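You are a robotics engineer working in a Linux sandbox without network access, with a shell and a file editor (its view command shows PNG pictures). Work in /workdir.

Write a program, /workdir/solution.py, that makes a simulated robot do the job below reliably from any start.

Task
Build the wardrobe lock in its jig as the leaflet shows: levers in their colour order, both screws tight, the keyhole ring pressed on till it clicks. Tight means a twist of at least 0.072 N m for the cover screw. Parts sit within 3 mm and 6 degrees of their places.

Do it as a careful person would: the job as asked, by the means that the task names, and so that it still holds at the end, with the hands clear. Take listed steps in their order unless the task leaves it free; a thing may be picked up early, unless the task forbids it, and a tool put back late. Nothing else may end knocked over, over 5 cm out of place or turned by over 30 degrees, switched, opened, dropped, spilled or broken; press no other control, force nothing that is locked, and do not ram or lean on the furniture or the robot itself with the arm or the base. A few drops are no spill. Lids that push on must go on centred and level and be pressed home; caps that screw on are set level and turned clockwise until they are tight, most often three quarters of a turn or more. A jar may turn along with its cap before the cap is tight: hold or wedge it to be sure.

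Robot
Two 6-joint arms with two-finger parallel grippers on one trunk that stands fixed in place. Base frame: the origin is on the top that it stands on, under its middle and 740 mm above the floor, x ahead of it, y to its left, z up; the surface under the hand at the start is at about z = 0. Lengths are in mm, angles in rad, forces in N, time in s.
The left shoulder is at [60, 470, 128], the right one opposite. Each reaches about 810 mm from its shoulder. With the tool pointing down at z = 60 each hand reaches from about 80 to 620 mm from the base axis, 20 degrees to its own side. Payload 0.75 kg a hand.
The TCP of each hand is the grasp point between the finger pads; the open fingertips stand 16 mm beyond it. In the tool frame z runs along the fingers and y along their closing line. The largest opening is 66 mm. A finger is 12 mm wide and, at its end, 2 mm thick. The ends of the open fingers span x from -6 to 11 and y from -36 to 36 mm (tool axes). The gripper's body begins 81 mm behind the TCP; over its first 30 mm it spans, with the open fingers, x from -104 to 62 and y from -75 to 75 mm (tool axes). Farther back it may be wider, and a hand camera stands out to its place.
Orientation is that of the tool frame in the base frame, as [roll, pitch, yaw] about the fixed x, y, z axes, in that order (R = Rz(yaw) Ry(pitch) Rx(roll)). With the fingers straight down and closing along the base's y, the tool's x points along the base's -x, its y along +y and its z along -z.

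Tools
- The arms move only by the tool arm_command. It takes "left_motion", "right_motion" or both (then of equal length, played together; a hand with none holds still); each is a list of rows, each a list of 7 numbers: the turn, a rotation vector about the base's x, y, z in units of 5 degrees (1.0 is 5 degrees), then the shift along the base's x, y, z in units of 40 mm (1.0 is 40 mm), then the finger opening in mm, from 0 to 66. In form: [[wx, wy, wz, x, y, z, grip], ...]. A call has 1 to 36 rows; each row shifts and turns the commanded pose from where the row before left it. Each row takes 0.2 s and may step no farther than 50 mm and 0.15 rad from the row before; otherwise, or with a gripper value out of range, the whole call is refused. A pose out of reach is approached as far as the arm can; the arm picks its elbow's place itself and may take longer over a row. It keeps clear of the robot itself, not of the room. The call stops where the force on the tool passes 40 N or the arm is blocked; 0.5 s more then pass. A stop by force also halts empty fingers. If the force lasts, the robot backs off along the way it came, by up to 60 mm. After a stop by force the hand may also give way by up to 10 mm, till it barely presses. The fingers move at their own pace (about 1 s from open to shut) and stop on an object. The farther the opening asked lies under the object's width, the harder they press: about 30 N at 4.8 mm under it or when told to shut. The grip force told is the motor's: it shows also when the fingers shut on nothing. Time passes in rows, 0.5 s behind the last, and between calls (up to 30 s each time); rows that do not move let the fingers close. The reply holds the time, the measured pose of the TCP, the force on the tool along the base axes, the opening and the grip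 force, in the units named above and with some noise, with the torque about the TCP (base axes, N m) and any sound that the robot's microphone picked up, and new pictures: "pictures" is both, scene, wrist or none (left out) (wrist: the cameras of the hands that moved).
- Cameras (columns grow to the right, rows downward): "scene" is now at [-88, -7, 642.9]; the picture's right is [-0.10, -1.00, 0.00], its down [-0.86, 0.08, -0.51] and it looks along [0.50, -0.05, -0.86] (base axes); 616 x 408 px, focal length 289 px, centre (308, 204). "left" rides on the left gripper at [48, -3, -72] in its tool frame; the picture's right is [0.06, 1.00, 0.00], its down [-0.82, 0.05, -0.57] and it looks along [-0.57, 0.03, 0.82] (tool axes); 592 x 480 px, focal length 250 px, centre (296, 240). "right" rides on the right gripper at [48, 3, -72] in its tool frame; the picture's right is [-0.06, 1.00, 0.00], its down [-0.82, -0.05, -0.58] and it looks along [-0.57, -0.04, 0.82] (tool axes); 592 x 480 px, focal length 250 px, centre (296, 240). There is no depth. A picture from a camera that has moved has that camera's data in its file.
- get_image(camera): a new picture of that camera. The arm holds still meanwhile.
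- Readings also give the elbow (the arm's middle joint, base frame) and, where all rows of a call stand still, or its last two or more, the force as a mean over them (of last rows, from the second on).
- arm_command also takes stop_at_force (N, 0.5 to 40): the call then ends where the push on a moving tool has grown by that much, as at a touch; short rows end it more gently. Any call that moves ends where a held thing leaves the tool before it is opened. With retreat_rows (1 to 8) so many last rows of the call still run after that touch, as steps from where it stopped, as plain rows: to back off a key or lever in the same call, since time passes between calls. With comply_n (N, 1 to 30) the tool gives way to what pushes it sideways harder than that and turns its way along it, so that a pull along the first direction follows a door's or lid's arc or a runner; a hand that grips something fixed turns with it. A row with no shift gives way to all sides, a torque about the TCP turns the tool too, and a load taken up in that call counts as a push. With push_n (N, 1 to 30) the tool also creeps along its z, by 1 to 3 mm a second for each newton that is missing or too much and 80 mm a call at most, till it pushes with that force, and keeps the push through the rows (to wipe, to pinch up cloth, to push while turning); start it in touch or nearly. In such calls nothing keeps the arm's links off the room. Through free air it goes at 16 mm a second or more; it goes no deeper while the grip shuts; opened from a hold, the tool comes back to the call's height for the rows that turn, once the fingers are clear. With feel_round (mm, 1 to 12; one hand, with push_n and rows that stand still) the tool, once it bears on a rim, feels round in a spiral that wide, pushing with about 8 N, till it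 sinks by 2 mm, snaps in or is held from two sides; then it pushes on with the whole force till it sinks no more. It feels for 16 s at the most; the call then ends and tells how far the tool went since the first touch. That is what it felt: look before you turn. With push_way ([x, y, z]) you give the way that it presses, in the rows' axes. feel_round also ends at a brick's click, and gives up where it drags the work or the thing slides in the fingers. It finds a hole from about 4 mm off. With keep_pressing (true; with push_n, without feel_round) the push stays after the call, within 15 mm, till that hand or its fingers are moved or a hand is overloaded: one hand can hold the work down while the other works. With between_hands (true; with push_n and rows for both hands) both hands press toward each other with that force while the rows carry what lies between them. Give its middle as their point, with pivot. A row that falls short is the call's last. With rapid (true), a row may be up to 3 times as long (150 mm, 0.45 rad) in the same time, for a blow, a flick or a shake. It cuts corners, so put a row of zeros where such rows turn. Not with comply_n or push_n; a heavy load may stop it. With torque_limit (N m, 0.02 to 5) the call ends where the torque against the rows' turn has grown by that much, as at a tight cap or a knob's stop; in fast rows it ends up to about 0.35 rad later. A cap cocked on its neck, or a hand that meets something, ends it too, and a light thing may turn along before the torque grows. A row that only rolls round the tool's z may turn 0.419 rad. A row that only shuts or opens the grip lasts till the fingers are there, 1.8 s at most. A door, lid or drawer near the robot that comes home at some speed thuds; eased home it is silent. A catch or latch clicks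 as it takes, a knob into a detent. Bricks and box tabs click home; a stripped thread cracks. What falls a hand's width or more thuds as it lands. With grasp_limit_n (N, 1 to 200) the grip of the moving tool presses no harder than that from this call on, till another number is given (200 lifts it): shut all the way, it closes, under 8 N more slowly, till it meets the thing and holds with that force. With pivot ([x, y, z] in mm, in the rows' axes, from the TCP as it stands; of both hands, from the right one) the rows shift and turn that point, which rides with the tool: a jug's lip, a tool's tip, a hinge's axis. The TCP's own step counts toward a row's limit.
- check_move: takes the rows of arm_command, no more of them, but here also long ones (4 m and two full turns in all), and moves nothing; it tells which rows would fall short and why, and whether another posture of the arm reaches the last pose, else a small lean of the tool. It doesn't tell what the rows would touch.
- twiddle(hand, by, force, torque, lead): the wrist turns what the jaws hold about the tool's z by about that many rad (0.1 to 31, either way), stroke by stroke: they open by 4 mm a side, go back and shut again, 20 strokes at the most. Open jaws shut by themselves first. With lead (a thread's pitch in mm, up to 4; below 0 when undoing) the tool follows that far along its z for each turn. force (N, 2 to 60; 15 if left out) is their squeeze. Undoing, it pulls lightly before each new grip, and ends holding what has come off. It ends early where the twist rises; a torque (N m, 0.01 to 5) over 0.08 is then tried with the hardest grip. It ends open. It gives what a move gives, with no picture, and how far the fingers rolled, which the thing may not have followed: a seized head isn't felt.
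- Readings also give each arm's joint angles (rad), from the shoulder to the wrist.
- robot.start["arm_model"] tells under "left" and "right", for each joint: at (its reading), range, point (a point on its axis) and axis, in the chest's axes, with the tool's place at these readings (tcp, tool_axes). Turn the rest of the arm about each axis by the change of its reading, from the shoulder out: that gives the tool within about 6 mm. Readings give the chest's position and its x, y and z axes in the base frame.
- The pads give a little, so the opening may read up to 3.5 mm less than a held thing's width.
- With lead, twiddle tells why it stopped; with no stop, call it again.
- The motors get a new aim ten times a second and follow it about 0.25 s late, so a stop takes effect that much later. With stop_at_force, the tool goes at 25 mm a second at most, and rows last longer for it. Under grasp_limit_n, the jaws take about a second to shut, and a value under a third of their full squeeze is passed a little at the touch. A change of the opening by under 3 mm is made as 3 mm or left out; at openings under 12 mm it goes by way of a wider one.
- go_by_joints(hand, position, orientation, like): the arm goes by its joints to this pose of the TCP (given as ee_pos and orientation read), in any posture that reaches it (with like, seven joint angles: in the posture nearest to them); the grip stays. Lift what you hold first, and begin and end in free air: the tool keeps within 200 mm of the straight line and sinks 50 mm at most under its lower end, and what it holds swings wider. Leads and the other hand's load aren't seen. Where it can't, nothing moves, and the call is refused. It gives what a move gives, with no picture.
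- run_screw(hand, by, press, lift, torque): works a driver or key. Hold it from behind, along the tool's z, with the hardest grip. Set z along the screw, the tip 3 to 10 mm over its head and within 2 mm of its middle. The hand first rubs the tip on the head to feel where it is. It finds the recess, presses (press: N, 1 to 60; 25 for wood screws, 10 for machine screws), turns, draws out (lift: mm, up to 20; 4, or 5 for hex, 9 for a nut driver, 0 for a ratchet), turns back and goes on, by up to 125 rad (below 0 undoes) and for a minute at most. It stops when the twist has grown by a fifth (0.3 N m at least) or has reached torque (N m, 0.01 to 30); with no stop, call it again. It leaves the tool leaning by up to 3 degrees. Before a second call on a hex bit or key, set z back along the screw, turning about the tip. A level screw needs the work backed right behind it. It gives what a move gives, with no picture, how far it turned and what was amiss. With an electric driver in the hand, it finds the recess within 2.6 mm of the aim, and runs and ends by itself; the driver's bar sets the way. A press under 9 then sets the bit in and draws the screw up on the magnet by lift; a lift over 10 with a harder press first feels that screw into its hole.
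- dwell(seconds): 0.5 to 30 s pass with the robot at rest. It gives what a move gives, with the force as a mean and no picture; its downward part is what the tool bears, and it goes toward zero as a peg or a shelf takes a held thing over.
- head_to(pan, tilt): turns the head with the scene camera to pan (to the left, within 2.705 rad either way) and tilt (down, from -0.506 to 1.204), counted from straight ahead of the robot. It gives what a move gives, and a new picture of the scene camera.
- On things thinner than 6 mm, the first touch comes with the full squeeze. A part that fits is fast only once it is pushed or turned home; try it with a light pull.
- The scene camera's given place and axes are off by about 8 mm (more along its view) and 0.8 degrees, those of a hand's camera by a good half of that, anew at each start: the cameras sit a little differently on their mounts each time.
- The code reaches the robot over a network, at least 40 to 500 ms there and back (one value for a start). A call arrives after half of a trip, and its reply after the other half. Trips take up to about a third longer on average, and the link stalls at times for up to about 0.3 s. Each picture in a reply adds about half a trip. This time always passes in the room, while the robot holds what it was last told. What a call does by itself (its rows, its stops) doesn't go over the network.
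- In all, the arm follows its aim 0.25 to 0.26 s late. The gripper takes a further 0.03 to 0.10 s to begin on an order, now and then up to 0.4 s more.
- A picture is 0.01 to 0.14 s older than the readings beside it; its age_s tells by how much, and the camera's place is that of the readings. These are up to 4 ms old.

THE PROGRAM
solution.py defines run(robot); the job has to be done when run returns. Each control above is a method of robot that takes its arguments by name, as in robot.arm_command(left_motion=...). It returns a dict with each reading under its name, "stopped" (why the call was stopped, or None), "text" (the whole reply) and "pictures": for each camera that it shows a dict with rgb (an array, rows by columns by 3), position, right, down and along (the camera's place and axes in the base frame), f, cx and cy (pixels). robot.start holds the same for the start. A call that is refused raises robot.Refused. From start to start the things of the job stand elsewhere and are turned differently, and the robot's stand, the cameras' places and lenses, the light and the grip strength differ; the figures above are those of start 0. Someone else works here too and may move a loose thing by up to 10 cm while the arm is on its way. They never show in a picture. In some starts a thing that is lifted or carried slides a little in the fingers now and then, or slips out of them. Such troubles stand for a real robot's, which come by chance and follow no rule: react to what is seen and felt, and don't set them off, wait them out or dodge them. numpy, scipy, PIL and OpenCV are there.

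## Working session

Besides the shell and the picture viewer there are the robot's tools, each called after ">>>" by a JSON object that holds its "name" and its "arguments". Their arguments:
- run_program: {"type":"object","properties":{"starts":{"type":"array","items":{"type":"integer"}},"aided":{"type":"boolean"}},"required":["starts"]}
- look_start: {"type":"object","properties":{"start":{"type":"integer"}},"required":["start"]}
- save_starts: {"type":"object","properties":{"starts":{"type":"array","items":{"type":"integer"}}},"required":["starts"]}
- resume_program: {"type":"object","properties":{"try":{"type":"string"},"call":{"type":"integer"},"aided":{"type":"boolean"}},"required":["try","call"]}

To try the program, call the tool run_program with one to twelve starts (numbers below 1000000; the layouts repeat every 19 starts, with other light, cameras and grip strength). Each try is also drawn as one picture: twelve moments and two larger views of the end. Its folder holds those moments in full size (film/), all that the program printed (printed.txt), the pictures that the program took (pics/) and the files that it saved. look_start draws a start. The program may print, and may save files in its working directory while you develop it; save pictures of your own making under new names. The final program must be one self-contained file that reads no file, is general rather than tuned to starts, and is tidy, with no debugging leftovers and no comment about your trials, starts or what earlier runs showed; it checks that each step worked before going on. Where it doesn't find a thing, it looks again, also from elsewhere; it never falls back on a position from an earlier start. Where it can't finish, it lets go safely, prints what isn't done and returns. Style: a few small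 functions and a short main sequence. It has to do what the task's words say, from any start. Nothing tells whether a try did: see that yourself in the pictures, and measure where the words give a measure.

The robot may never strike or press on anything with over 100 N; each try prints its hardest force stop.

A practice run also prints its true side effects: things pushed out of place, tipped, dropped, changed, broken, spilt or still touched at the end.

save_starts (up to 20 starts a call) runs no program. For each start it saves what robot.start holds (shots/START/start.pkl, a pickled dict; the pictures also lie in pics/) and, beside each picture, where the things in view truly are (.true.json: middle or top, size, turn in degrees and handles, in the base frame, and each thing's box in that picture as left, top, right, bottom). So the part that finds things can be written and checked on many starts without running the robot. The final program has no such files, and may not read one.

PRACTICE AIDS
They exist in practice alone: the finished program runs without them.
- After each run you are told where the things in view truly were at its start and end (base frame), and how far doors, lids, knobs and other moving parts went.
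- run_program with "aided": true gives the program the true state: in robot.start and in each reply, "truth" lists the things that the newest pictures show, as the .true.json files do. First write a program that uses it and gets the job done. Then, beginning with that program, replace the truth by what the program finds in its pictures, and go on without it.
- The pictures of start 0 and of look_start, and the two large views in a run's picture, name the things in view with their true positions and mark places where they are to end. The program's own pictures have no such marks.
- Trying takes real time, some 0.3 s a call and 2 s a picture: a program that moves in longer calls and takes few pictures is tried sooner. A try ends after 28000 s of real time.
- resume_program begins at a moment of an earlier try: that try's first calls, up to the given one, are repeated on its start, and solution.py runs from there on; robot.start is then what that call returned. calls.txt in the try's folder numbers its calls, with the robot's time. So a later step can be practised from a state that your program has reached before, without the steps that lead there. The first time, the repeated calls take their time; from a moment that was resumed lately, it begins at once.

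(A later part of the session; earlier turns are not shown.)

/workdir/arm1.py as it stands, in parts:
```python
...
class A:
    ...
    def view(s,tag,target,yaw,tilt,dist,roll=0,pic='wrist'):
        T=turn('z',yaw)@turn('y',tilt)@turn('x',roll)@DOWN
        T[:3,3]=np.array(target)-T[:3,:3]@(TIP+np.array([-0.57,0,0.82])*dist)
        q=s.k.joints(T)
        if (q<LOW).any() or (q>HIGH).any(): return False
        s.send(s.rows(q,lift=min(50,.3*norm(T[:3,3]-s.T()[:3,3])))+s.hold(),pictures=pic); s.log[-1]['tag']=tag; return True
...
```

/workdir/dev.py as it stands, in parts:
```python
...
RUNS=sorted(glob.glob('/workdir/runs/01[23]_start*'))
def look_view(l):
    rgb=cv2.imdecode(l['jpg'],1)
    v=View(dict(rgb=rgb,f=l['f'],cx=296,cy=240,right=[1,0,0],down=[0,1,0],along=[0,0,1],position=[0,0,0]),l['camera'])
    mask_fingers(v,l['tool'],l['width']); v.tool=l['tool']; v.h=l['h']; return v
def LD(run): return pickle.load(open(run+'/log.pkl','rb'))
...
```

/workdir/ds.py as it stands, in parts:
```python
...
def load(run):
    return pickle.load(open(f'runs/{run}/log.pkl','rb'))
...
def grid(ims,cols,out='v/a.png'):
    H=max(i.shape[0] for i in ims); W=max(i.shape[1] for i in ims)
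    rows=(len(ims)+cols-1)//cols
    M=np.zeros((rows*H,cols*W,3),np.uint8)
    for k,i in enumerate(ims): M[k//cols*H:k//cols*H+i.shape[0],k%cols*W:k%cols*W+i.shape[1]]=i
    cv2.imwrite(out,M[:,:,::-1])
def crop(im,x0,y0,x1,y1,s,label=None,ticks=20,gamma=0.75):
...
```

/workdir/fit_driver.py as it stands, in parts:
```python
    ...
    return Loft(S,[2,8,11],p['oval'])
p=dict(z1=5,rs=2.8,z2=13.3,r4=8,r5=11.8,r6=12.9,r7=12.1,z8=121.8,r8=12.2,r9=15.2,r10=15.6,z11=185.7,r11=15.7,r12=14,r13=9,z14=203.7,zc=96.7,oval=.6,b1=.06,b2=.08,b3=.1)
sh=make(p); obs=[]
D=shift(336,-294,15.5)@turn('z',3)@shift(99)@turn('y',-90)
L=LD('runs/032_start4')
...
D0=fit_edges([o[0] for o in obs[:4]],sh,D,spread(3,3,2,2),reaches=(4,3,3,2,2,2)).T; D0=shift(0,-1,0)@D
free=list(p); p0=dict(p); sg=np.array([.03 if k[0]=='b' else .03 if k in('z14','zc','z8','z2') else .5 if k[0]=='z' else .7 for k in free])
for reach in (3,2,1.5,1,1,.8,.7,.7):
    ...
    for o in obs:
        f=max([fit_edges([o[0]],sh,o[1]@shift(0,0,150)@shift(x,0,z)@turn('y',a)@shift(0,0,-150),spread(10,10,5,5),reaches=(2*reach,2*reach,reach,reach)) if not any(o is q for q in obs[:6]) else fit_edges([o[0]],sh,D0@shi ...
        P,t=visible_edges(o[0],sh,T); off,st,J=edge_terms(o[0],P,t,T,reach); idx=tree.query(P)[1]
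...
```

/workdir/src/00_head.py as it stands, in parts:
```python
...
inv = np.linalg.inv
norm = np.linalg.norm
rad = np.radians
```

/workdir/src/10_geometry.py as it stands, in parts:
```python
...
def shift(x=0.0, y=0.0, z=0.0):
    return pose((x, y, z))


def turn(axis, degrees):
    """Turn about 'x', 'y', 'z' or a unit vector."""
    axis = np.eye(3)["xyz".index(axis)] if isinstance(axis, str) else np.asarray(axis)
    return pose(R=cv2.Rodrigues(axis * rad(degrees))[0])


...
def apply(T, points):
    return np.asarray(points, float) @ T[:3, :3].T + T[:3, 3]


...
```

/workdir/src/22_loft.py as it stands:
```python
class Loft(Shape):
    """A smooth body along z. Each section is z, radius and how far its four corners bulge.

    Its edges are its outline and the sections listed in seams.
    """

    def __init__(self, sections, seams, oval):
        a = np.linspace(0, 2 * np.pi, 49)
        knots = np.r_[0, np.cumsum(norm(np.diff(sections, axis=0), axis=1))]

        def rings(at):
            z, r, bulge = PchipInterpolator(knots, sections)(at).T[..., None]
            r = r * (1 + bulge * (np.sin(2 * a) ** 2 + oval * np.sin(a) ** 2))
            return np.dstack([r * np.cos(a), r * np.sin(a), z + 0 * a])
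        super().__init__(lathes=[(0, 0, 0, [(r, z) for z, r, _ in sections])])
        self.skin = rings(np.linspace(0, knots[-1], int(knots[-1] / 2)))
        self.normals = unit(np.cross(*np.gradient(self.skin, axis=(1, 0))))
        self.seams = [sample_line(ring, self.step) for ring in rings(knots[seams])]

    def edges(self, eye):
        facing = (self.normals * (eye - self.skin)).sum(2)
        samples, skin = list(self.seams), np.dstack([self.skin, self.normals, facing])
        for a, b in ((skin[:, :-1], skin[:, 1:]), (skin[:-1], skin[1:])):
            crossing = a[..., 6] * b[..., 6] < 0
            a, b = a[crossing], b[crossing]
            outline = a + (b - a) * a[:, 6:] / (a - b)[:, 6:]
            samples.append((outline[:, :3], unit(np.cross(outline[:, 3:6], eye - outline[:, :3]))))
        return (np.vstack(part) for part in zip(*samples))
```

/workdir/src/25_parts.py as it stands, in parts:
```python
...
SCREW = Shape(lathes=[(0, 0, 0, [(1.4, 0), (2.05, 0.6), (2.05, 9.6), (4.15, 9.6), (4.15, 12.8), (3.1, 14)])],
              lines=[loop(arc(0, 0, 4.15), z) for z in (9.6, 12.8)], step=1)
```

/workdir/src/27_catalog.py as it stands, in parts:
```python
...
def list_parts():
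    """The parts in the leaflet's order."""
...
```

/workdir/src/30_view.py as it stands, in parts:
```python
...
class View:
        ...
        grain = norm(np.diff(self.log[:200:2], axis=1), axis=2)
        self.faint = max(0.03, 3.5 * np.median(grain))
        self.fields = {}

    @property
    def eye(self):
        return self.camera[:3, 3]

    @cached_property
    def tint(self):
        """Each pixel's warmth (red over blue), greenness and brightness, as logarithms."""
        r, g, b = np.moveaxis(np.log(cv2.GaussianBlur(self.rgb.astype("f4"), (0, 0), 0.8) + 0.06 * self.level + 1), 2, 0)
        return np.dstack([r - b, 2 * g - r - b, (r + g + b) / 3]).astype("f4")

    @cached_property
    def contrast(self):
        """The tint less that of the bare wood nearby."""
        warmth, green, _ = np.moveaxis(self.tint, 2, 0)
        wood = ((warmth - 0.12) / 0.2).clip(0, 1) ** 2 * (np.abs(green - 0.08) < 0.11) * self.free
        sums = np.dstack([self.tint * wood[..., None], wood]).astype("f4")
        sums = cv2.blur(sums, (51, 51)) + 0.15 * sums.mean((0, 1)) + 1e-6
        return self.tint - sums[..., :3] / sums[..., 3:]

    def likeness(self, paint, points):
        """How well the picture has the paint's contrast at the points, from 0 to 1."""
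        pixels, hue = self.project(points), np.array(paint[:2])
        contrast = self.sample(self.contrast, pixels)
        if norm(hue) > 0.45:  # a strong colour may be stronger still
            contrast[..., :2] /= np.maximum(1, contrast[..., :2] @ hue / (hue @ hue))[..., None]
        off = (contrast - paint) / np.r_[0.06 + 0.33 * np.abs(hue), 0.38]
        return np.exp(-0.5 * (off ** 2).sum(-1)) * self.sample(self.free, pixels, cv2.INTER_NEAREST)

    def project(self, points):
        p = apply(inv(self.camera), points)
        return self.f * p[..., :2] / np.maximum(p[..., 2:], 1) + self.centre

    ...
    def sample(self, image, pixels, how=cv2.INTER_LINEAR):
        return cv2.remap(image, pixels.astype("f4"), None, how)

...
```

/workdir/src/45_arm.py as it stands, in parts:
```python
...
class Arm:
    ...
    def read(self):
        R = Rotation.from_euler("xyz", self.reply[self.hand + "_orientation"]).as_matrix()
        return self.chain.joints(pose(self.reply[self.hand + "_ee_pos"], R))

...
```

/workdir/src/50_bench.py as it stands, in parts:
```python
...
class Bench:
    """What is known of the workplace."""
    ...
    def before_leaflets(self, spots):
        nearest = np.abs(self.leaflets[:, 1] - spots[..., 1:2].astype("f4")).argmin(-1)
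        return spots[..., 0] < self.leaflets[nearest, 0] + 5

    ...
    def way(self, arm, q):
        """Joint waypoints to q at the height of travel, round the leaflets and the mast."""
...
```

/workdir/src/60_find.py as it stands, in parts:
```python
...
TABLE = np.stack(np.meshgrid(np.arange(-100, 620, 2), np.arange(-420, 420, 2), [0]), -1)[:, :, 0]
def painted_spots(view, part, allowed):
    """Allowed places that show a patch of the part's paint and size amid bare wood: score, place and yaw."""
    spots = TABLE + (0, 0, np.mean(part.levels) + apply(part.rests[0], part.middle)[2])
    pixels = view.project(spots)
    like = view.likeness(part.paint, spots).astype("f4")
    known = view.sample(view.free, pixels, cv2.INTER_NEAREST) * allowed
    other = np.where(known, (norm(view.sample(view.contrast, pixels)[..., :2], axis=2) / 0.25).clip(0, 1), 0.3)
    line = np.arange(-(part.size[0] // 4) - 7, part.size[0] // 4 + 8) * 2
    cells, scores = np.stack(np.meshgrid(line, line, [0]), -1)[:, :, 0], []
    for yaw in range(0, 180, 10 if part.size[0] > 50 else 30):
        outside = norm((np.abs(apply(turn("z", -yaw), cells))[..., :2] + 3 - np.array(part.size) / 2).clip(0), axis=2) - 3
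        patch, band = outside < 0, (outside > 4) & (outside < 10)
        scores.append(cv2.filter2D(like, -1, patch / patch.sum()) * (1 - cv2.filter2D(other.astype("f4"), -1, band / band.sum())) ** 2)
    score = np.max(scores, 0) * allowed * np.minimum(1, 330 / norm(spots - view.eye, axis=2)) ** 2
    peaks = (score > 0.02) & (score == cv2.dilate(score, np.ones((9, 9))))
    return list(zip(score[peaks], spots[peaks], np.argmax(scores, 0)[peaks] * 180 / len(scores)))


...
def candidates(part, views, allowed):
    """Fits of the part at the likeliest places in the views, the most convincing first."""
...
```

View /workdir/v/a.png

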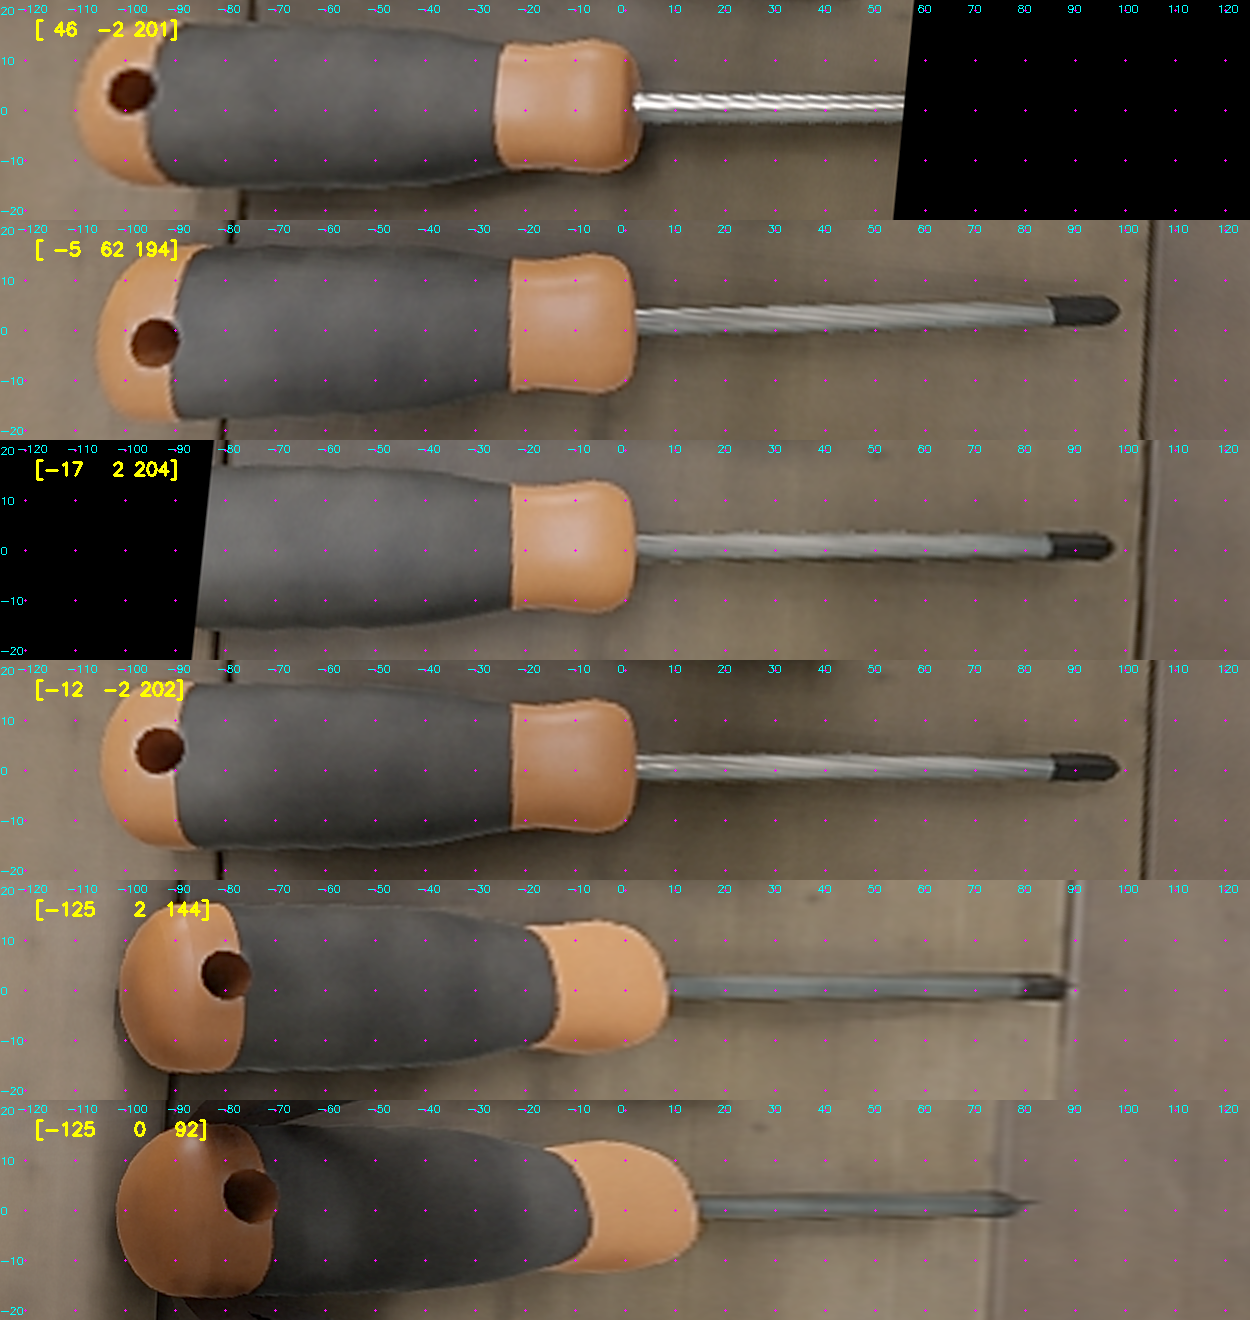

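```bash
cd /workdir && python - <<'E'
s=open('fit_driver.py').read()
s=s.replace("D=shift(336,-294,15.5)@turn('z',3)@shift(99)@turn('y',-90)","D=shift(336,-294,6)@turn('z',2.3)@shift(103.3)@turn('y',-87)")
s=s.replace("z11=185.7","z11=186.5").replace("z14=203.7,zc=96.7,","z14=204,zc=100.5,").replace("z8=121.8","z8=125.7").replace("z2=13.3","z2=14").replace(".03 if k in('z14','zc','z8','z2') else .5 if k[0]=='z'",".05 if k in('z14',) else 1 if k[0]=='z'")
s=s.replace("[.3,3,1,rad(2),rad(.02)","[.3,3,1,rad(2),rad(.2)")
open('fit_driver.py','w').write(s)
E
python fit_driver.py | tail -20
```

```text
[0.8  0.66 0.78 0.71 0.68 0.64 0.72 0.78 0.74 0.74 0.72 0.73 0.64 0.49 0.7  0.78 0.76 0.74]
{'z1': 5.04, 'rs': 2.74, 'z2': 14.0, 'r4': 7.39, 'r5': 11.56, 'r6': 12.43, 'r7': 11.57, 'z8': 124.71, 'r8': 11.74, 'r9': 14.33, 'r10': 15.1, 'z11': 186.5, 'r11': 15.28, 'r12': 14.04, 'r13': 9.07, 'z14': 204.0, 'zc': 100.4, 'oval': 0.95, 'b1': 0.08, 'b2': 0.08, 'b3': 0.08}
[ 438.14 -290.66    7.58] [ 261.51 -297.3    16.94] [ 1.   -0.01  0.05]
[ 437.76 -289.55    6.04] [ 261.18 -297.67   15.2 ] [ 1.   -0.02  0.05]
[ 437.52 -290.48    6.08] [ 260.89 -297.41   15.22] [ 1.   -0.01  0.05]
[ 437.77 -289.76    6.06] [ 261.18 -297.42   15.31] [1.   0.   0.05]
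[ 438.66 -290.03    5.89] [ 262.06 -297.55   15.26] [ 1.   -0.    0.05]
[ 438.79 -289.63    5.98] [ 262.23 -298.1    15.21] [ 1.   -0.02  0.05]
[-177.05    4.33   42.12] [-4.17  0.39  4.36]
[-178.22    3.68   34.86] [-3.97  0.3   3.99]
[-179.66    2.48   27.11] [-4.15  0.24  4.26]
[-172.75    6.25   55.46] [-3.59  0.17  3.72]
[-148.17    6.28  105.57] [-3.71  0.17  3.49]
[-125.73   -4.03  132.84] [-6.   -0.58  2.53]
[-50.06   5.63 172.97] [-5.62  0.22  1.72]
[-14.81  -1.25 166.27] [ -2.69   2.77 -10.27]
[ -0.55   4.35 178.83] [-8.24  0.2   2.04]
[ -1.81   4.29 178.71] [-7.99  0.18  1.86]
[ -1.71   4.45 178.69] [-7.98  0.33  1.84]
[  0.69   2.81 178.41] [-8.1   0.35  1.64]
```

```bash
cd /workdir && python - <<'E'
s=open('src/22_loft.py').read()
s=s.replace("def __init__(self, sections, seams, oval):","def __init__(self, sections, seams):").replace("oval * np.sin(a)","np.sin(a)").replace("and how far its four corners bulge.","and how far its flanks and corners bulge.")
open('src/22_loft.py','w').write(s)
s=open('src/25_parts.py').read()
s+='''SCREWDRIVER = Loft([(0, 0.7, 0), (5, 2.75, 0), (14, 2.75, 0), (99.9, 2.75, 0)]
                   + [(z, r, 0.08) for z, r in ((100.4, 7.4), (103.4, 11.55), (108.4, 12.4), (115, 11.6), (124.7, 11.75),
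                                                (142, 14.3), (165, 15.1), (186.5, 15.3), (196, 14), (201.5, 9.1), (204, 1))],
                   seams=[2, 8, 11])
'''
open('src/25_parts.py','w').write(s)
E
cat gt.py | head -40; cat > t.py <<'E'
from dev import *
ims=[]
for run in RUNS:
    L=LD(run); print(run,list(L.keys()),len(L['looks'])) if run==RUNS[0] else 0
    seen={}
    for l in L['looks']:
        for t in l['truth'] or []:
            if t['name']=='cover screw': seen[tuple(t['centre'])]=t
    for c in seen:
        best=None
        for l in L['looks'][12:]:
            cam=l['camera']; d=norm(cam[:3,3]-c)
            p=apply(inv(cam),c); px=l['f']*p[:2]/p[2]+(296,240)
            if 25<px[0]<565 and 25<px[1]<175 and (best is None or d<best[0]): best=d,l,px
        if best:
            d,l,px=best; x,y=px.astype(int); ims.append(crop(cv2.imdecode(l['jpg'],1),x-24,y-24,x+24,y+24,4,'%s %d'%(run[14:],d),0,1))
grid(ims,8)
E
python t.py
```

```text
from dev import *
from multiprocessing import Pool
BELLY=dict(white=13,purple=14,black=15,red=16,green=17,blue=18)
LEV={c:lever_shape(b) for c,b in BELLY.items()}
def spec(n):
    if 'lever' in n: c=n.split()[0]; return c,LEV[c],(-23,(11-BELLY[c])/2,1)
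    for k,sh,c in (('case',CASE,(0,0,14.5)),('bolt',BOLT,(0,0,8.5)),('screw',SCREW,(0,0,7)),('cover',COVER,(0,0,1)),('barrel',BARREL,(0,0,14)),('sleeve',SLEEVE,(0,0,8.5)),('ring',RING,(0,0,4))):
        if k in n: return k,sh,c
def one(r):
    L=LD(r); out=[]
    for n,i,c in L['near']:
        k,sh,c=spec(n); t=L['truth'][n]; v=look_view(L['looks'][i]); C=shift(*t['centre']); back=shift(*(-np.array(c)))
        if k=='screw': G=[C@turn('z',a)@turn('y',75)@back for a in range(0,360,15)]; sig=spread(3,1,3,.01)
        elif k in('barrel','sleeve','ring'): G=[C@back]; sig=spread(3,1,.5,.01)
        else:
            G=[C@turn('z',t['yaw'])@turn([np.cos(a),np.sin(a),0],t['tilt'])@back for a in (np.arange(0,6.2,.52) if t['tilt']>1 else [0])]; sig=spread(3,2,2,3)
        f=locate([v],sh,G,18,sig,keep=5)
        out.append(dict(kind=k,T=f.T,i=i,score=f.score,count=f.count,truth=t,err=apply(f.T,c)-t['centre']))
    return out
if __name__=='__main__':
    with Pool(2) as p: R=p.map(one,RUNS)
    GT=dict(zip(RUNS,R)); pickle.dump(GT,open('gt.pkl','wb'))
    for r,o in GT.items():
        print(r[-7:],' '.join('%s %.2f/%.1f'%(x['kind'][:4],x['score'],x['err'][2]) for x in o))
        for x in o:
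            if x['truth']['tilt']>1 and x['kind']!='screw': print('      ',x['kind'],x['truth']['tilt'],Rotation.from_matrix(x['T'][:3,:3]).as_euler('xyz',degrees=True).round(0),x['T'][2,3].round(1))
/workdir/runs/012_start11 ['looks', 'truth', 'notes', 'last', 'now', 'ncal', 'jig', 'leaflets', 'cal', 'nsurvey', 'near'] 34
```

View /workdir/v/a.png

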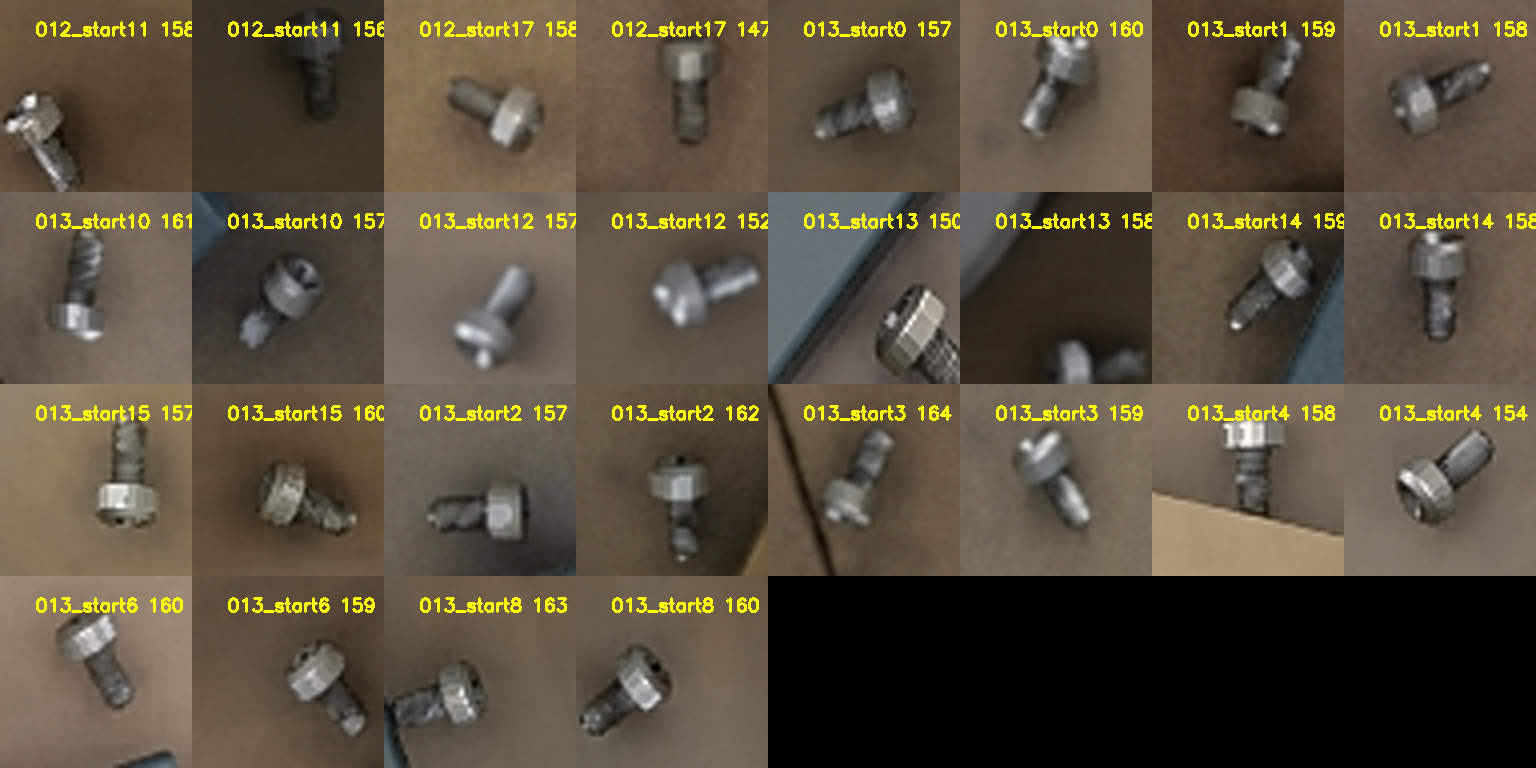

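```bash
cd /workdir && cat > tscrew.py <<'E'
from dev import *
from multiprocessing import Pool
GT=pickle.load(open('gt.pkl','rb')); P={p.name:p for p in list_parts()}
KIND={'screw':'first screw','ring':'keyhole ring','barrel':'key barrel','sleeve':'guide sleeve'}
def one(run):
    L=LD(run); views=[look_view(l) for l in L['looks'][L['ncal']:L['nsurvey']]]
    b=Bench.__new__(Bench); b.jig,b.leaflets=L['jig'],L['leaflets']; out=''
    for kind in sys.argv[1:]:
        part=P[KIND.get(kind,kind if kind in P else kind+' lever')]
        on_jig=(np.abs(apply(inv(b.jig),TABLE))[...,:2]<(91,53)).all(2)
        allowed=b.before_leaflets(TABLE)&(norm(TABLE,axis=2)>55)&~on_jig
        for g in GT[run]:
            if kind=='screw' and g['kind'] not in('screw','ring'):
                sh=P[KIND.get(g['kind'],g['kind'] if g['kind'] in P else g['kind']+' lever')].shape; q=apply(inv(g['T']),TABLE+(0,0,g['T'][2,3]))[...,:2]
                allowed&=~((q>sh.points.min(0)[:2]-12)&(q<sh.points.max(0)[:2]+12)).all(2)
        true=[apply(g['T'],part.middle) for g in GT[run] if g['kind']==kind]
        t0=time.process_time(); s=''
        tag=lambda p:'AB'[np.argmin([norm((p-t)[:2]) for t in true])] if min(norm((p-t)[:2]) for t in true)<10+part.size[0]/10 else '-'
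        spots=sorted(((*spot,view) for view in views for spot in painted_spots(view,part,allowed)),key=lambda s:-s[0])
        s=''.join(tag(x[1]) for x in spots[:40])
        c=list(candidates(part,views,allowed))
        out+='%s %s %-40s %s %.0fs\n'%(run[-7:],kind,s,' '.join('%s%.0f/%.0f'%(tag(apply(f.T,part.middle)),100*f.belief,100*f.score) for f in c[:9]),time.process_time()-t0)
    return out
if __name__=='__main__':
    with Pool(2) as p: print(''.join(p.map(one,RUNS)))
E
export OMP_NUM_THREADS=1 OPENBLAS_NUM_THREADS=1; time python tscrew.py screw
```

```text
start11 screw ---A-----A------------------------------ A73/73 A61/75 -62/62 -59/59 -51/51 -49/53 -51/51 -46/46 -41/41 5s
start17 screw BAB-BB--B----B------------------------A- A65/65 B63/63 B66/66 B73/73 B62/62 B54/54 B59/61 -56/56 -50/50 4s
_start0 screw ABBA-B-----A---------------------------- A71/71 B63/63 B67/67 A67/67 B70/70 A65/65 -60/60 -56/56 -39/39 4s
_start1 screw ABABA-AB-B-------------B---------------- B64/64 B72/72 A64/64 A69/69 B71/71 -79/79 A61/61 A61/61 -62/62 4s
start10 screw AAA-B--B-------------------------------- A69/69 A65/65 A59/59 B62/62 B61/61 -43/43 -41/50 -40/40 -38/38 5s
start12 screw BBAA------ABA--------------------------A A69/69 A67/67 A65/65 B67/67 B58/58 B56/56 A61/61 -52/52 -54/54 4s
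start13 screw --B-----BA---B---B--B------------------- B74/74 A63/63 B67/67 B71/71 B77/77 -62/62 -62/62 -57/57 -52/54 4s
start14 screw BBB-------A-A--B------------------------ A74/74 B57/57 B55/55 -62/62 B50/50 A57/57 -53/53 B56/56 -51/51 4s
start15 screw AAA-----B---B------A---B--------B------- A77/77 A77/77 B73/73 B66/66 A73/73 B79/79 A62/62 -60/60 -62/62 5s
_start2 screw --------B--BB----A---------------------- B67/67 B65/65 A65/65 B61/61 -55/55 -51/51 -49/49 -42/42 -40/40 4s
_start3 screw ABBA--A--------------------------------- A69/69 B63/63 A58/58 B55/55 -61/61 -47/47 -40/40 -40/40 -39/39 4s
_start4 screw --------A----------------A-------------- A71/73 -61/61 -60/60 -59/59 -62/62 -58/58 -58/59 -55/55 -46/47 5s
_start6 screw BBAA----B---A--B------------B----------- A65/65 A74/74 A78/78 B68/68 B62/62 B55/55 -57/57 B56/56 -55/55 5s
_start8 screw ABB----B-AA----------------------------- A74/74 B74/74 B73/73 B72/72 A69/69 A83/83 -53/53 -52/52 -49/49 4s

real	0m37.869s
user	1m3.929s
sys	0m1.931s
```

```bash
cd /workdir && cat > t2.py <<'E'
import dev
from dev import *
from multiprocessing import Pool
GT=pickle.load(open('gt.pkl','rb')); P={p.name:p for p in list_parts()}
KIND={'screw':'first screw','ring':'keyhole ring','barrel':'key barrel','sleeve':'guide sleeve'}
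part=P['first screw']
def specks(view,allowed,var):
    spots=TABLE+(0,0,4); pixels=view.project(spots)
    r,g,b=np.moveaxis(np.log(cv2.medianBlur(view.rgb,21).astype('f4')+0.06*view.level+1),2,0)
    d=view.tint-np.dstack([r-b,2*g-r-b,(r+g+b)/3]).astype('f4')
    grey=(-d[...,0]/0.2).clip(-1,1); lum=(np.abs(d[...,2])/0.3).clip(0,1)
    G=lambda x,s:cv2.GaussianBlur(x,(0,0),s)
    L=view.tint[...,2]; dx,dy=cv2.Sobel(L,5,1,0)/8,cv2.Sobel(L,5,0,1)/8; m=np.sqrt(dx*dx+dy*dy); k=1/(m+0.06); dx,dy=dx*k,dy*k
    xx,yy,xy=G(dx*dx,3.5),G(dy*dy,3.5),G(dx*dy,3.5); lam=(xx+yy)/2-np.sqrt((xx-yy)**2/4+xy**2)
    woody=G((norm(view.contrast[...,:2]-d[...,:2],axis=2)<0.2).astype('f4'),3)
    blob=(G(grey,2.5)-G(np.abs(grey),8)*0.7).clip(0)
    s=[blob,blob*lam,blob*lam*woody,np.sqrt(blob)*lam*woody,blob*np.sqrt(lam)*woody][var]
    score=view.sample(s.astype('f4'),pixels)*allowed*view.sample(cv2.erode(view.free,np.ones((9,9))),pixels,cv2.INTER_NEAREST)*np.minimum(1,330/norm(spots-view.eye,axis=2))**2
    peaks=(score>1e-4)&(score==cv2.dilate(score,np.ones((9,9))))
    return list(zip(score[peaks],spots[peaks]))
def one(run):
    L=LD(run); views=[look_view(l) for l in L['looks'][L['ncal']:L['nsurvey']]]
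    b=Bench.__new__(Bench); b.jig,b.leaflets=L['jig'],L['leaflets']; out=run[-7:]
    on_jig=(np.abs(apply(inv(b.jig),TABLE))[...,:2]<(91,53)).all(2)
    allowed=b.before_leaflets(TABLE)&(norm(TABLE,axis=2)>55)&~on_jig
    for g in GT[run]:
        if g['kind'] not in('screw','ring'):
            sh=P[KIND.get(g['kind'],g['kind'] if g['kind'] in P else g['kind']+' lever')].shape; q=apply(inv(g['T']),TABLE+(0,0,g['T'][2,3]))[...,:2]
            allowed&=~((q>sh.points.min(0)[:2]-12)&(q<sh.points.max(0)[:2]+12)).all(2)
    true=[apply(g['T'],part.middle) for g in GT[run] if g['kind']=='screw']
    tag=lambda p:'AB'[np.argmin([norm((p-t)[:2]) for t in true])] if min(norm((p-t)[:2]) for t in true)<11 else '-'
    ims=[]
    for var in range(5):
        spots=sorted(((*spot,view) for view in views for spot in specks(view,allowed,var)),key=lambda s:-s[0])
        out+=' %-25s'%''.join(tag(x[1]) for x in spots[:25])
        if var==2:
            for sc,p,v in spots[:14]:
                x,y=v.project(p).astype(int); im=cv2.copyMakeBorder(v.rgb,20,20,20,20,0); ims.append(crop(im,x+4,y+4,x+36,y+36,2.5,None,0,.8)); cv2.putText(ims[-1],tag(p)+'%.0f'%(1000*sc),(0,10),0,.4,(255,255,0))
    return out,ims
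if __name__=='__main__':
    with Pool(2) as p: R=p.map(one,RUNS)
    print('\n'.join(r[0] for r in R)); grid(sum((r[1] for r in R),[]),14)
E
export OMP_NUM_THREADS=1 OPENBLAS_NUM_THREADS=1; time python t2.py
```

```text
start11 B-A----------AB---------- -B-ABBA--A--------------- -B-ABBA--A--------------- -BA-BBA-----A------------ -B-ABAB-A----------------
start17 BBA----B------------B--B- BBAA----BB------B----B--- BBAA--BB-----B----B------ BB-A---A--B-B-B---B------ BBAA--B-B-B-----B--------
_start0 ABAB---------------B---A- BBA-AB--------A---------- BBA-AB-------A----------- BBA-------B-A----A------- BBAA-B-----A-------------
_start1 ------AA---AB--------B--- -A-A--ABB-----------A---- -A-A-ABB---------A------- -AA-B-A-B--------A------- A--AAB-B----------A-----B
start10 AA-A------B-----B-------B ABAA---BB-----B---------- ABAA--B-B---------------- ABAA--B--B--------------- AAAB--BB-----------------
start12 BBA-AA-----B------------- AAB---A-B-A----------BA-- AAB--A-BA--------BA------ AA-B------A--B-A--------- ABAA-BB--A-----A---------
start13 -----------------B------B -B----B----B------B------ -B----B--B------B-------- -B-B------------BB------- -B----B-------B---B------
start14 BB----B------------------ BB---B---------B--------- BB---B----B-------------- BB------B--------B------- BB-B--------B------------
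start15 AB-A--------A-------B---- ABAAB--BA---------------- ABAABBA-----------------B ABAB-ABA----------------- ABAABA-B-----------------
_start2 B--BA---B---------------- B-A---------ABABAA--A---- B---A-------BB-AAA-A----- -B----AA-----B-AA--BAA--- B--BA---B------A-A-AA----
_start3 AABB-----A--------------- AAB-A-B------------------ AABA-B------------------- AAB--AB------------------ AABBA--------------------
_start4 ----A------A------------- A-A-----BB--A------------ AA----BBA-------------B-- AA-B-B------A--------A--- AA------ABB-------------B
_start6 ABA-B------B--------A---- AAB-BA-----B---------BB-- AAB-BA---B---------BB---- AABA---B----B------B-BB-B AABBB-A---------------B-B
_start8 ---B---ABA-----B--------- ABBA----B--B------------- ABBA--B-B------------AB-- ABABBA----------B-------B BBAA--B-----B-----------A
real	0m21.165s
user	0m34.690s
sys	0m1.894s
```

View /workdir/v/a.png

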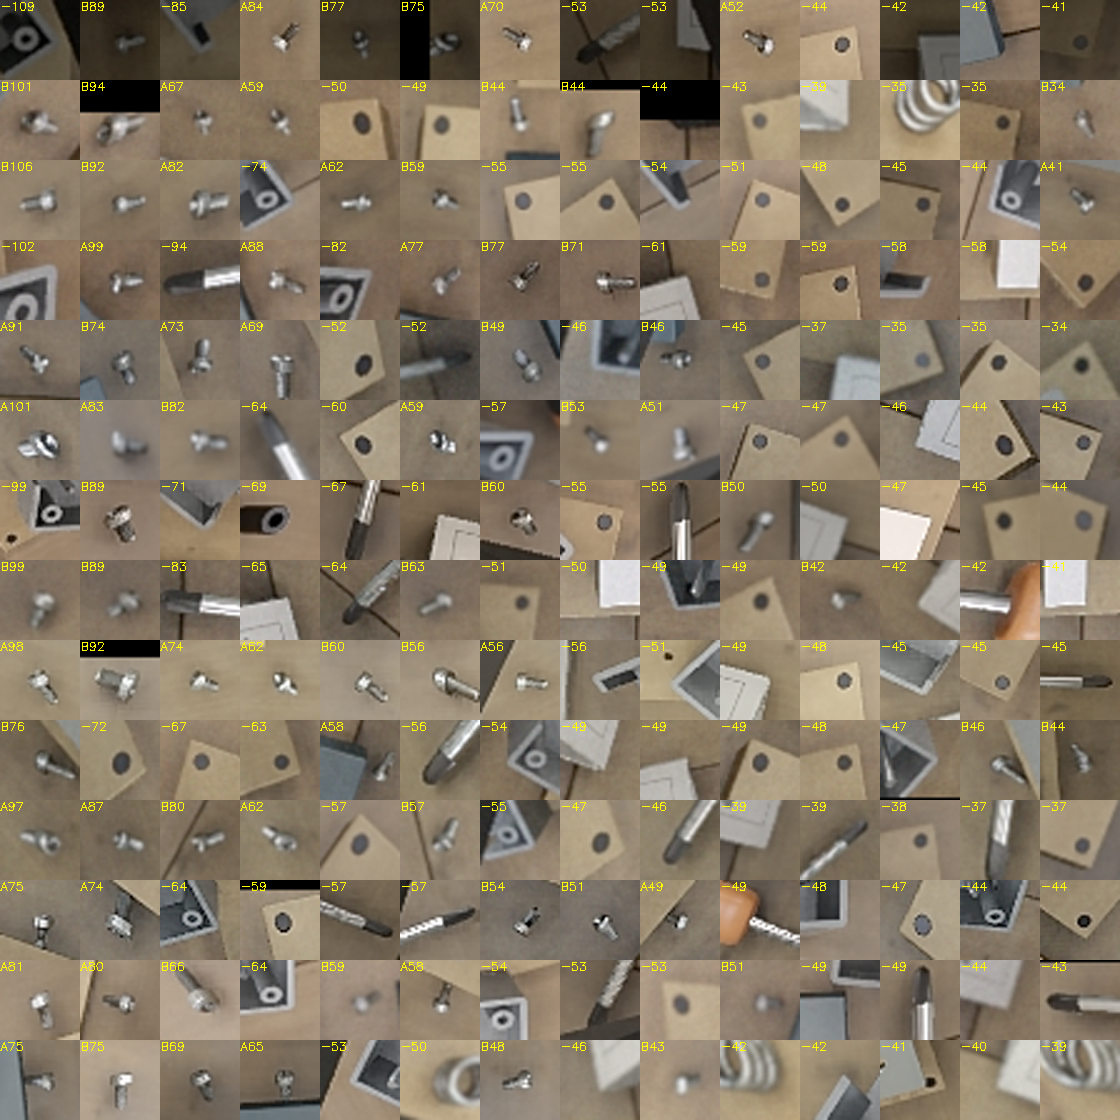

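```bash
cd /workdir && python - <<'E'
s=open('t2.py').read()
s=s.replace("s=[blob,blob*lam,blob*lam*woody,np.sqrt(blob)*lam*woody,blob*np.sqrt(lam)*woody][var]","""w=view.tint[...,0]; near=cv2.getStructuringElement(cv2.MORPH_ELLIPSE,(17,17)); w1=G(w,1.5)
    hat=(cv2.morphologyEx(w1,cv2.MORPH_BLACKHAT,near)/0.2).clip(0,1); c=(-G(view.contrast[...,0].astype('f4'),1.5)/0.2).clip(0,1)
    s=[G(grey,2.5).clip(0)*lam,G(hat,2)*lam,G(c,2)*lam,G(c*hat,2)*lam,G(hat,2)*(lam-0.7*G(lam,7)).clip(0)][var]""")
open('t2.py','w').write(s)
E
export OMP_NUM_THREADS=1 OPENBLAS_NUM_THREADS=1; time python t2.py
```

```text
start11 --BBAB--A-------A-------- -B-AB-B--A-----A--------- ------B-B-A-B----A------- -BBBA---A--A------------- --ABBA-B-----A-----------
start17 BBAA------B--B------B---- -BB---A-A---BB---B-----B- BB-------A----A---B------ BB-A-A-BB----B-------B--- B-B-AA------BB---B-----B-
_start0 BB-A--AB--------------A-- -B-BA-----AB--------A---- -B-B--A-------A--B------- BBA-A-B---A-------------- B-B-A----B--A-----A------
_start1 --A-AA--BB---A----------- -A---AABAB--------------- -A-A-----A--BA---B------- A-AAA--B-B-----------A--- --AA--ABAB---------------
start10 ABAA---BB--------B------- A---AAB----B---B--------B B-AB---B--A-AB----------- AAAB-BB--------B--------- A---AAB----B---B--------B
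start12 A-AB------A-----AB------- -AA-B----------A-BA------ AA----B------------------ AAB-----A-A--B--------BA- -AA-B---------A--B-------
start13 --B-----B-----B---------B -B----------------B---BB- -AA-----B-----B-----A---- -B------B------B-A---B--- -B--------------B---BB---
start14 -BB-----B---------------B ----BB------B-------B---- ---B-B------A-------BA--- -BB--B-----B------------- -B---B------B-----B------
start15 ABA--A--B---AB----------- --ABA---A---B-A-----B---- -BA---------AB---------B- AB-A-A---B------A---B---- A--BA-A----AB----B-------
_start2 -AB-------A--BAA-A-B----- -B-----B---B---AA------AA A---AAA-B---A-A-------A-- B---B--B--AA-------A-A-A- B-------B-----B-AA-A-----
_start3 AAB-AB------------------- -A-BA--BA---------------- --A-AB--------AB--------- AABAB-------------------- -AA-B---A--B-------------
_start4 --AA-------B--B-----A---- ------A--A-------B--A--B- ---AB--AB--------------A- A-A----B-AB-------------- ----A-----A-----B----A-B-
_start6 AA-B---BA-----B---------- ---AA--B-A-B----B-------- ---AA-----B----A--------- AA-B--A-BB------------B-- --AA-BA-----B----B-----BB
_start8 ABAB----------B----BA---- --ABB--A-A--B-B---------- ABAA---B-B--------------- A-BB-A-A--BB------------- --AB-BA-A--B-B-----------
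real	0m26.297s
user	0m42.897s
sys	0m2.385s
```

```bash
cd /workdir && python - <<'E'
s=open('src/30_view.py').read()
s=s.replace('''    def likeness(self''','''    @cached_property
    def specks(self):
        """How much each pixel looks like a small grey thing: colder than wood, with edges that run every way."""
        def blur(image, by):
            return cv2.GaussianBlur(image.astype("f4"), (0, 0), by)
        slope = np.dstack(np.gradient(self.tint[..., 2]))
        dx, dy = np.moveaxis(slope / (norm(slope, axis=2, keepdims=True) + 0.06), 2, 0)
        xx, yy, xy = blur(dx * dx, 3.5), blur(dy * dy, 3.5), blur(dx * dy, 3.5)
        grey = (blur(self.contrast[..., 0], 1.5) / -0.2).clip(0, 1)
        return blur(grey, 2) * (xx + yy - np.hypot(xx - yy, 2 * xy)) * cv2.erode(self.free, np.ones((9, 9)))

    def likeness(self''')
open('src/30_view.py','w').write(s)
s=open('src/60_find.py').read()
s=s.replace('''    score = np.max(scores, 0) * allowed * np''','''    score = np.max(scores, 0)
    if part.shape is SCREW:
        score = 0.4 * score + view.sample(view.specks, pixels)
    score = score * allowed * np''').replace("spots[:25]","spots[:30]")
open('src/60_find.py','w').write(s)
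E
export OMP_NUM_THREADS=1 OPENBLAS_NUM_THREADS=1; time python tscrew.py screw; python tscrew.py ring barrel sleeve bolt | cut -c1-30,55-100
```

```text
start11 screw -BA--A-B-B-----------A------------------ A73/73 B71/71 A80/80 A61/75 -62/62 B55/67 -55/65 -53/53 -48/67 5s
start17 screw BBAB--BABB------------------------------ A65/65 -67/67 B73/73 -63/63 B66/66 B63/63 B62/62 B59/59 B54/54 5s
_start0 screw BBAAB-----A----------------------------- B66/66 B67/67 A71/71 A67/67 B71/71 A65/65 -68/68 -60/65 -61/61 5s
_start1 screw AAA-B-BA--B-----B-----B----------------- A64/64 B71/71 B66/66 A68/68 B64/64 -63/63 B73/73 -79/79 A61/61 5s
start10 screw ABAABB-------------B-------------------B A65/65 A70/70 B62/62 A61/61 B61/61 B57/57 -57/57 -55/60 -43/43 5s
start12 screw BAAA--B----B-A-------A------------------ A69/69 A69/69 -65/65 B67/67 -76/76 -64/64 -64/64 A62/62 B56/56 5s
start13 screw AB----BA----B-----B-A---------B--A------ A63/63 B78/78 -67/71 B74/74 -65/65 A66/66 -62/62 A59/59 B62/62 5s
start14 screw BB-B-AA----------B---------------------- A75/75 -73/73 -76/76 -66/66 B57/57 B55/55 B55/55 -59/59 A57/57 5s
start15 screw ABABA-A----B-----------------------B---B A77/77 B69/69 B72/72 A77/77 -64/64 A73/73 B79/79 A62/62 -63/63 5s
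_start2 screw ABAAAAB---B-----------A-A--------------- A70/70 A66/66 A73/73 B67/67 -74/74 -66/66 B65/65 -64/64 -69/69 6s
_start3 screw AABB-A---------------------------------- A69/69 B63/63 A61/61 A62/62 B55/55 -61/61 -50/50 -49/49 -49/49 5s
_start4 screw AA--B---BA------------------------------ A70/70 B70/70 -63/63 B79/79 A71/73 -65/72 A61/61 -59/59 -54/54 6s
_start6 screw AA-BBBA------B--B--B---------B---------- A74/74 A64/64 -75/75 B69/69 A78/78 -70/70 -70/70 -69/69 B67/67 5s
_start8 screw AABBAB-------------B-------------------B A74/74 B71/71 B73/73 A83/83 B72/72 -68/68 -67/67 -62/62 A52/63 6s

start11 ring ----A--------A---A74/74 A73/73 -57/64 -45/45 -47/47 -42/42 -48/
start11 barrel A--A-A---------- A78/78 A78/78 A81/81 A73/74 -56/56 -53/53 A6
start11 sleeve A------------A-- A90/90 A72/72 -47/47 -43/60 -41/41 -44/44 -4
start11 bolt AA---------------A83/83 A77/80 A76/76 -57/57 -56/57 -59/59 -51/
start17 ring A---A------------A71/71 A69/69 -48/48 -43/43 -41/41 -40/40 -34/
start17 barrel ---A---A-----A-- A74/74 A75/75 -53/53 A54/54 -43/43 -39/41 -3
start17 sleeve AA-------------- A69/69 A56/56 -51/51 A55/55 -46/47 -44/44 -4
start17 bolt -AA--------------A73/73 A72/72 -61/61 -51/54 A58/60 -51/51 -48/
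_start0 ring ---------A--A--A-A77/77 A78/78 A73/73 A73/73 -71/71 -59/64 -41/
_start0 barrel AA-------------- A72/72 A72/72 -54/54 -51/51 A61/61 -49/49 A6
_start0 sleeve -A--------A----- A69/69 A72/72 -43/43 -50/50 -48/48 -44/44 -4
_start0 bolt AAA--------------A77/77 A78/78 A76/76 -72/77 -65/65 -64/70 -65/
_start1 ring ---A-A--A-------AA82/82 A78/78 A77/77 A78/78 A75/75 -43/43 -46/
_start1 barrel A----------A---- A78/78 A83/83 A62/62 -53/53 A59/68 -49/49 -5
_start1 sleeve AA----A-A-A----- A89/89 A88/88 A60/60 A59/59 A56/56 -46/47 -4
_start1 bolt A--A-------------A86/86 A76/76 -62/62 -62/62 -58/58 -58/58 -56/
start10 ring ------A--AA---A--A77/77 A81/81 A74/74 -50/55 A62/62 -43/43 -42/
start10 barrel ----A---AA------ A76/76 A77/77 A63/63 -45/45 -49/49 -46/46 -4
start10 sleeve A--------A------ A83/83 A81/81 -43/43 -43/48 A44/44 -34/34 -3
start10 bolt AA---------------A82/82 A79/79 -59/59 -59/59 -56/56 -54/57 -50/
start12 ring -----A-----A-A-A-A73/73 A68/70 A70/77 A67/67 -39/39 -43/43 -42/
start12 barrel AA-------------- A71/71 A68/68 A72/72 -52/59 -51/51 -45/45 -4
start12 sleeve ---A-----A------ A73/73 A46/46 -40/40 -47/47 -43/43 -38/38 -4
start12 bolt AAA--------------A82/82 A70/71 -72/72 -65/65 -63/73 A58/58 -60/
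start13 ring ---------------A-A75/75 A80/80 A81/81 A73/73 A74/74 -41/41 -37/
start13 barrel ----------A----- A56/56 -46/46 -45/45 -42/42 -39/39 -38/38 -4
start13 sleeve ------A-A------- A77/77 A52/52 -43/44 -40/40 -34/34 -34/34 -4
start13 bolt AA--------A------A85/85 A87/87 A78/78 -61/63 -63/63 -62/62 -63/
start14 ring A----A---A-------A69/69 A66/66 A64/64 -44/44 -40/40 -40/40 -42/
start14 barrel ------A---A---A- A67/67 A65/65 A64/64 A59/59 -48/48 -55/65 -4
start14 sleeve A--------------- A66/66 -50/50 -46/54 -41/41 -37/37 -42/48 -4
start14 bolt AA---------------A88/88 A80/80 -62/62 -58/58 -52/52 -57/57 -53/
start15 ring --AA-------AA----A80/80 A77/77 A79/79 A74/74 -47/47 -42/42 -41/
start15 barrel -----A---------- A83/83 A70/70 A76/80 A72/83 -49/49 -50/50 -4
start15 sleeve AA-------------- A86/86 A85/85 A70/70 -50/54 -48/48 -49/49 -4
start15 bolt A----------------A91/91 -65/65 -65/65 -66/66 -66/66 -65/65 -64/
_start2 ring --------A--------A78/78 A70/70 -42/42 -45/45 -39/39 -38/38 -37/
_start2 barrel AA----A--------- A67/67 A74/74 A74/74 -59/59 -50/50 -43/43 -4
_start2 sleeve -------------A-- A70/70 -48/48 -44/49 -36/36 -40/40 -40/40 -4
_start2 bolt A-A------A-------A78/78 A77/82 A75/76 -58/58 -55/55 -56/56 -55/
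_start3 ring -----AA------A---A78/78 A72/72 A72/72 A69/69 A67/68 A63/63 -42/
_start3 barrel ---------------A -50/50 -50/50 -57/57 -41/41 -43/43 -49/49 -4
_start3 sleeve AA---AA-A------- A74/74 A68/68 A63/63 A54/54 A52/52 -43/43 -4
_start3 bolt AAA-A------A-----A85/85 A68/68 A67/71 A68/68 A67/67 A69/79 -58/
_start4 ring -----------A---A-A74/80 A78/78 A80/80 -44/44 -40/40 A68/75 -42/
_start4 barrel ----------A----- A81/81 A81/82 A83/83 A71/81 A80/80 -48/48 -4
_start4 sleeve ------A--------- A91/91 A92/92 -52/52 -53/53 -53/53 -45/45 -4
_start4 bolt AA----A----------A78/78 A87/87 A76/88 -59/59 -59/59 -60/60 -63/
_start6 ring ------AA-A-----A-A72/72 A72/72 A77/77 A70/70 -47/49 -49/54 -46/
_start6 barrel --A--A---------- A79/79 A80/80 A61/61 A58/59 -43/43 -40/40 -4
_start6 sleeve AA-------------- A88/88 A86/86 A66/66 -55/65 -50/50 -43/43 -4
_start6 bolt AA---------------A87/87 A91/91 -62/62 -62/62 -61/61 -59/59 -56/
_start8 ring A---A-----------AA67/67 A66/66 A63/63 A57/69 -49/49 -41/41 -38/
_start8 barrel A-A-------A----- A75/75 A79/79 A80/80 A71/71 A55/55 -45/45 -4
_start8 sleeve AA-------------- A87/87 A60/60 -63/63 -60/60 -54/54 -52/54 -4
_start8 bolt -----A-----------A81/81 A81/81 A68/72 -61/61 -60/60 -57/57 -51/

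real	0m43.793s
user	1m13.573s
sys	0m1.895s
```

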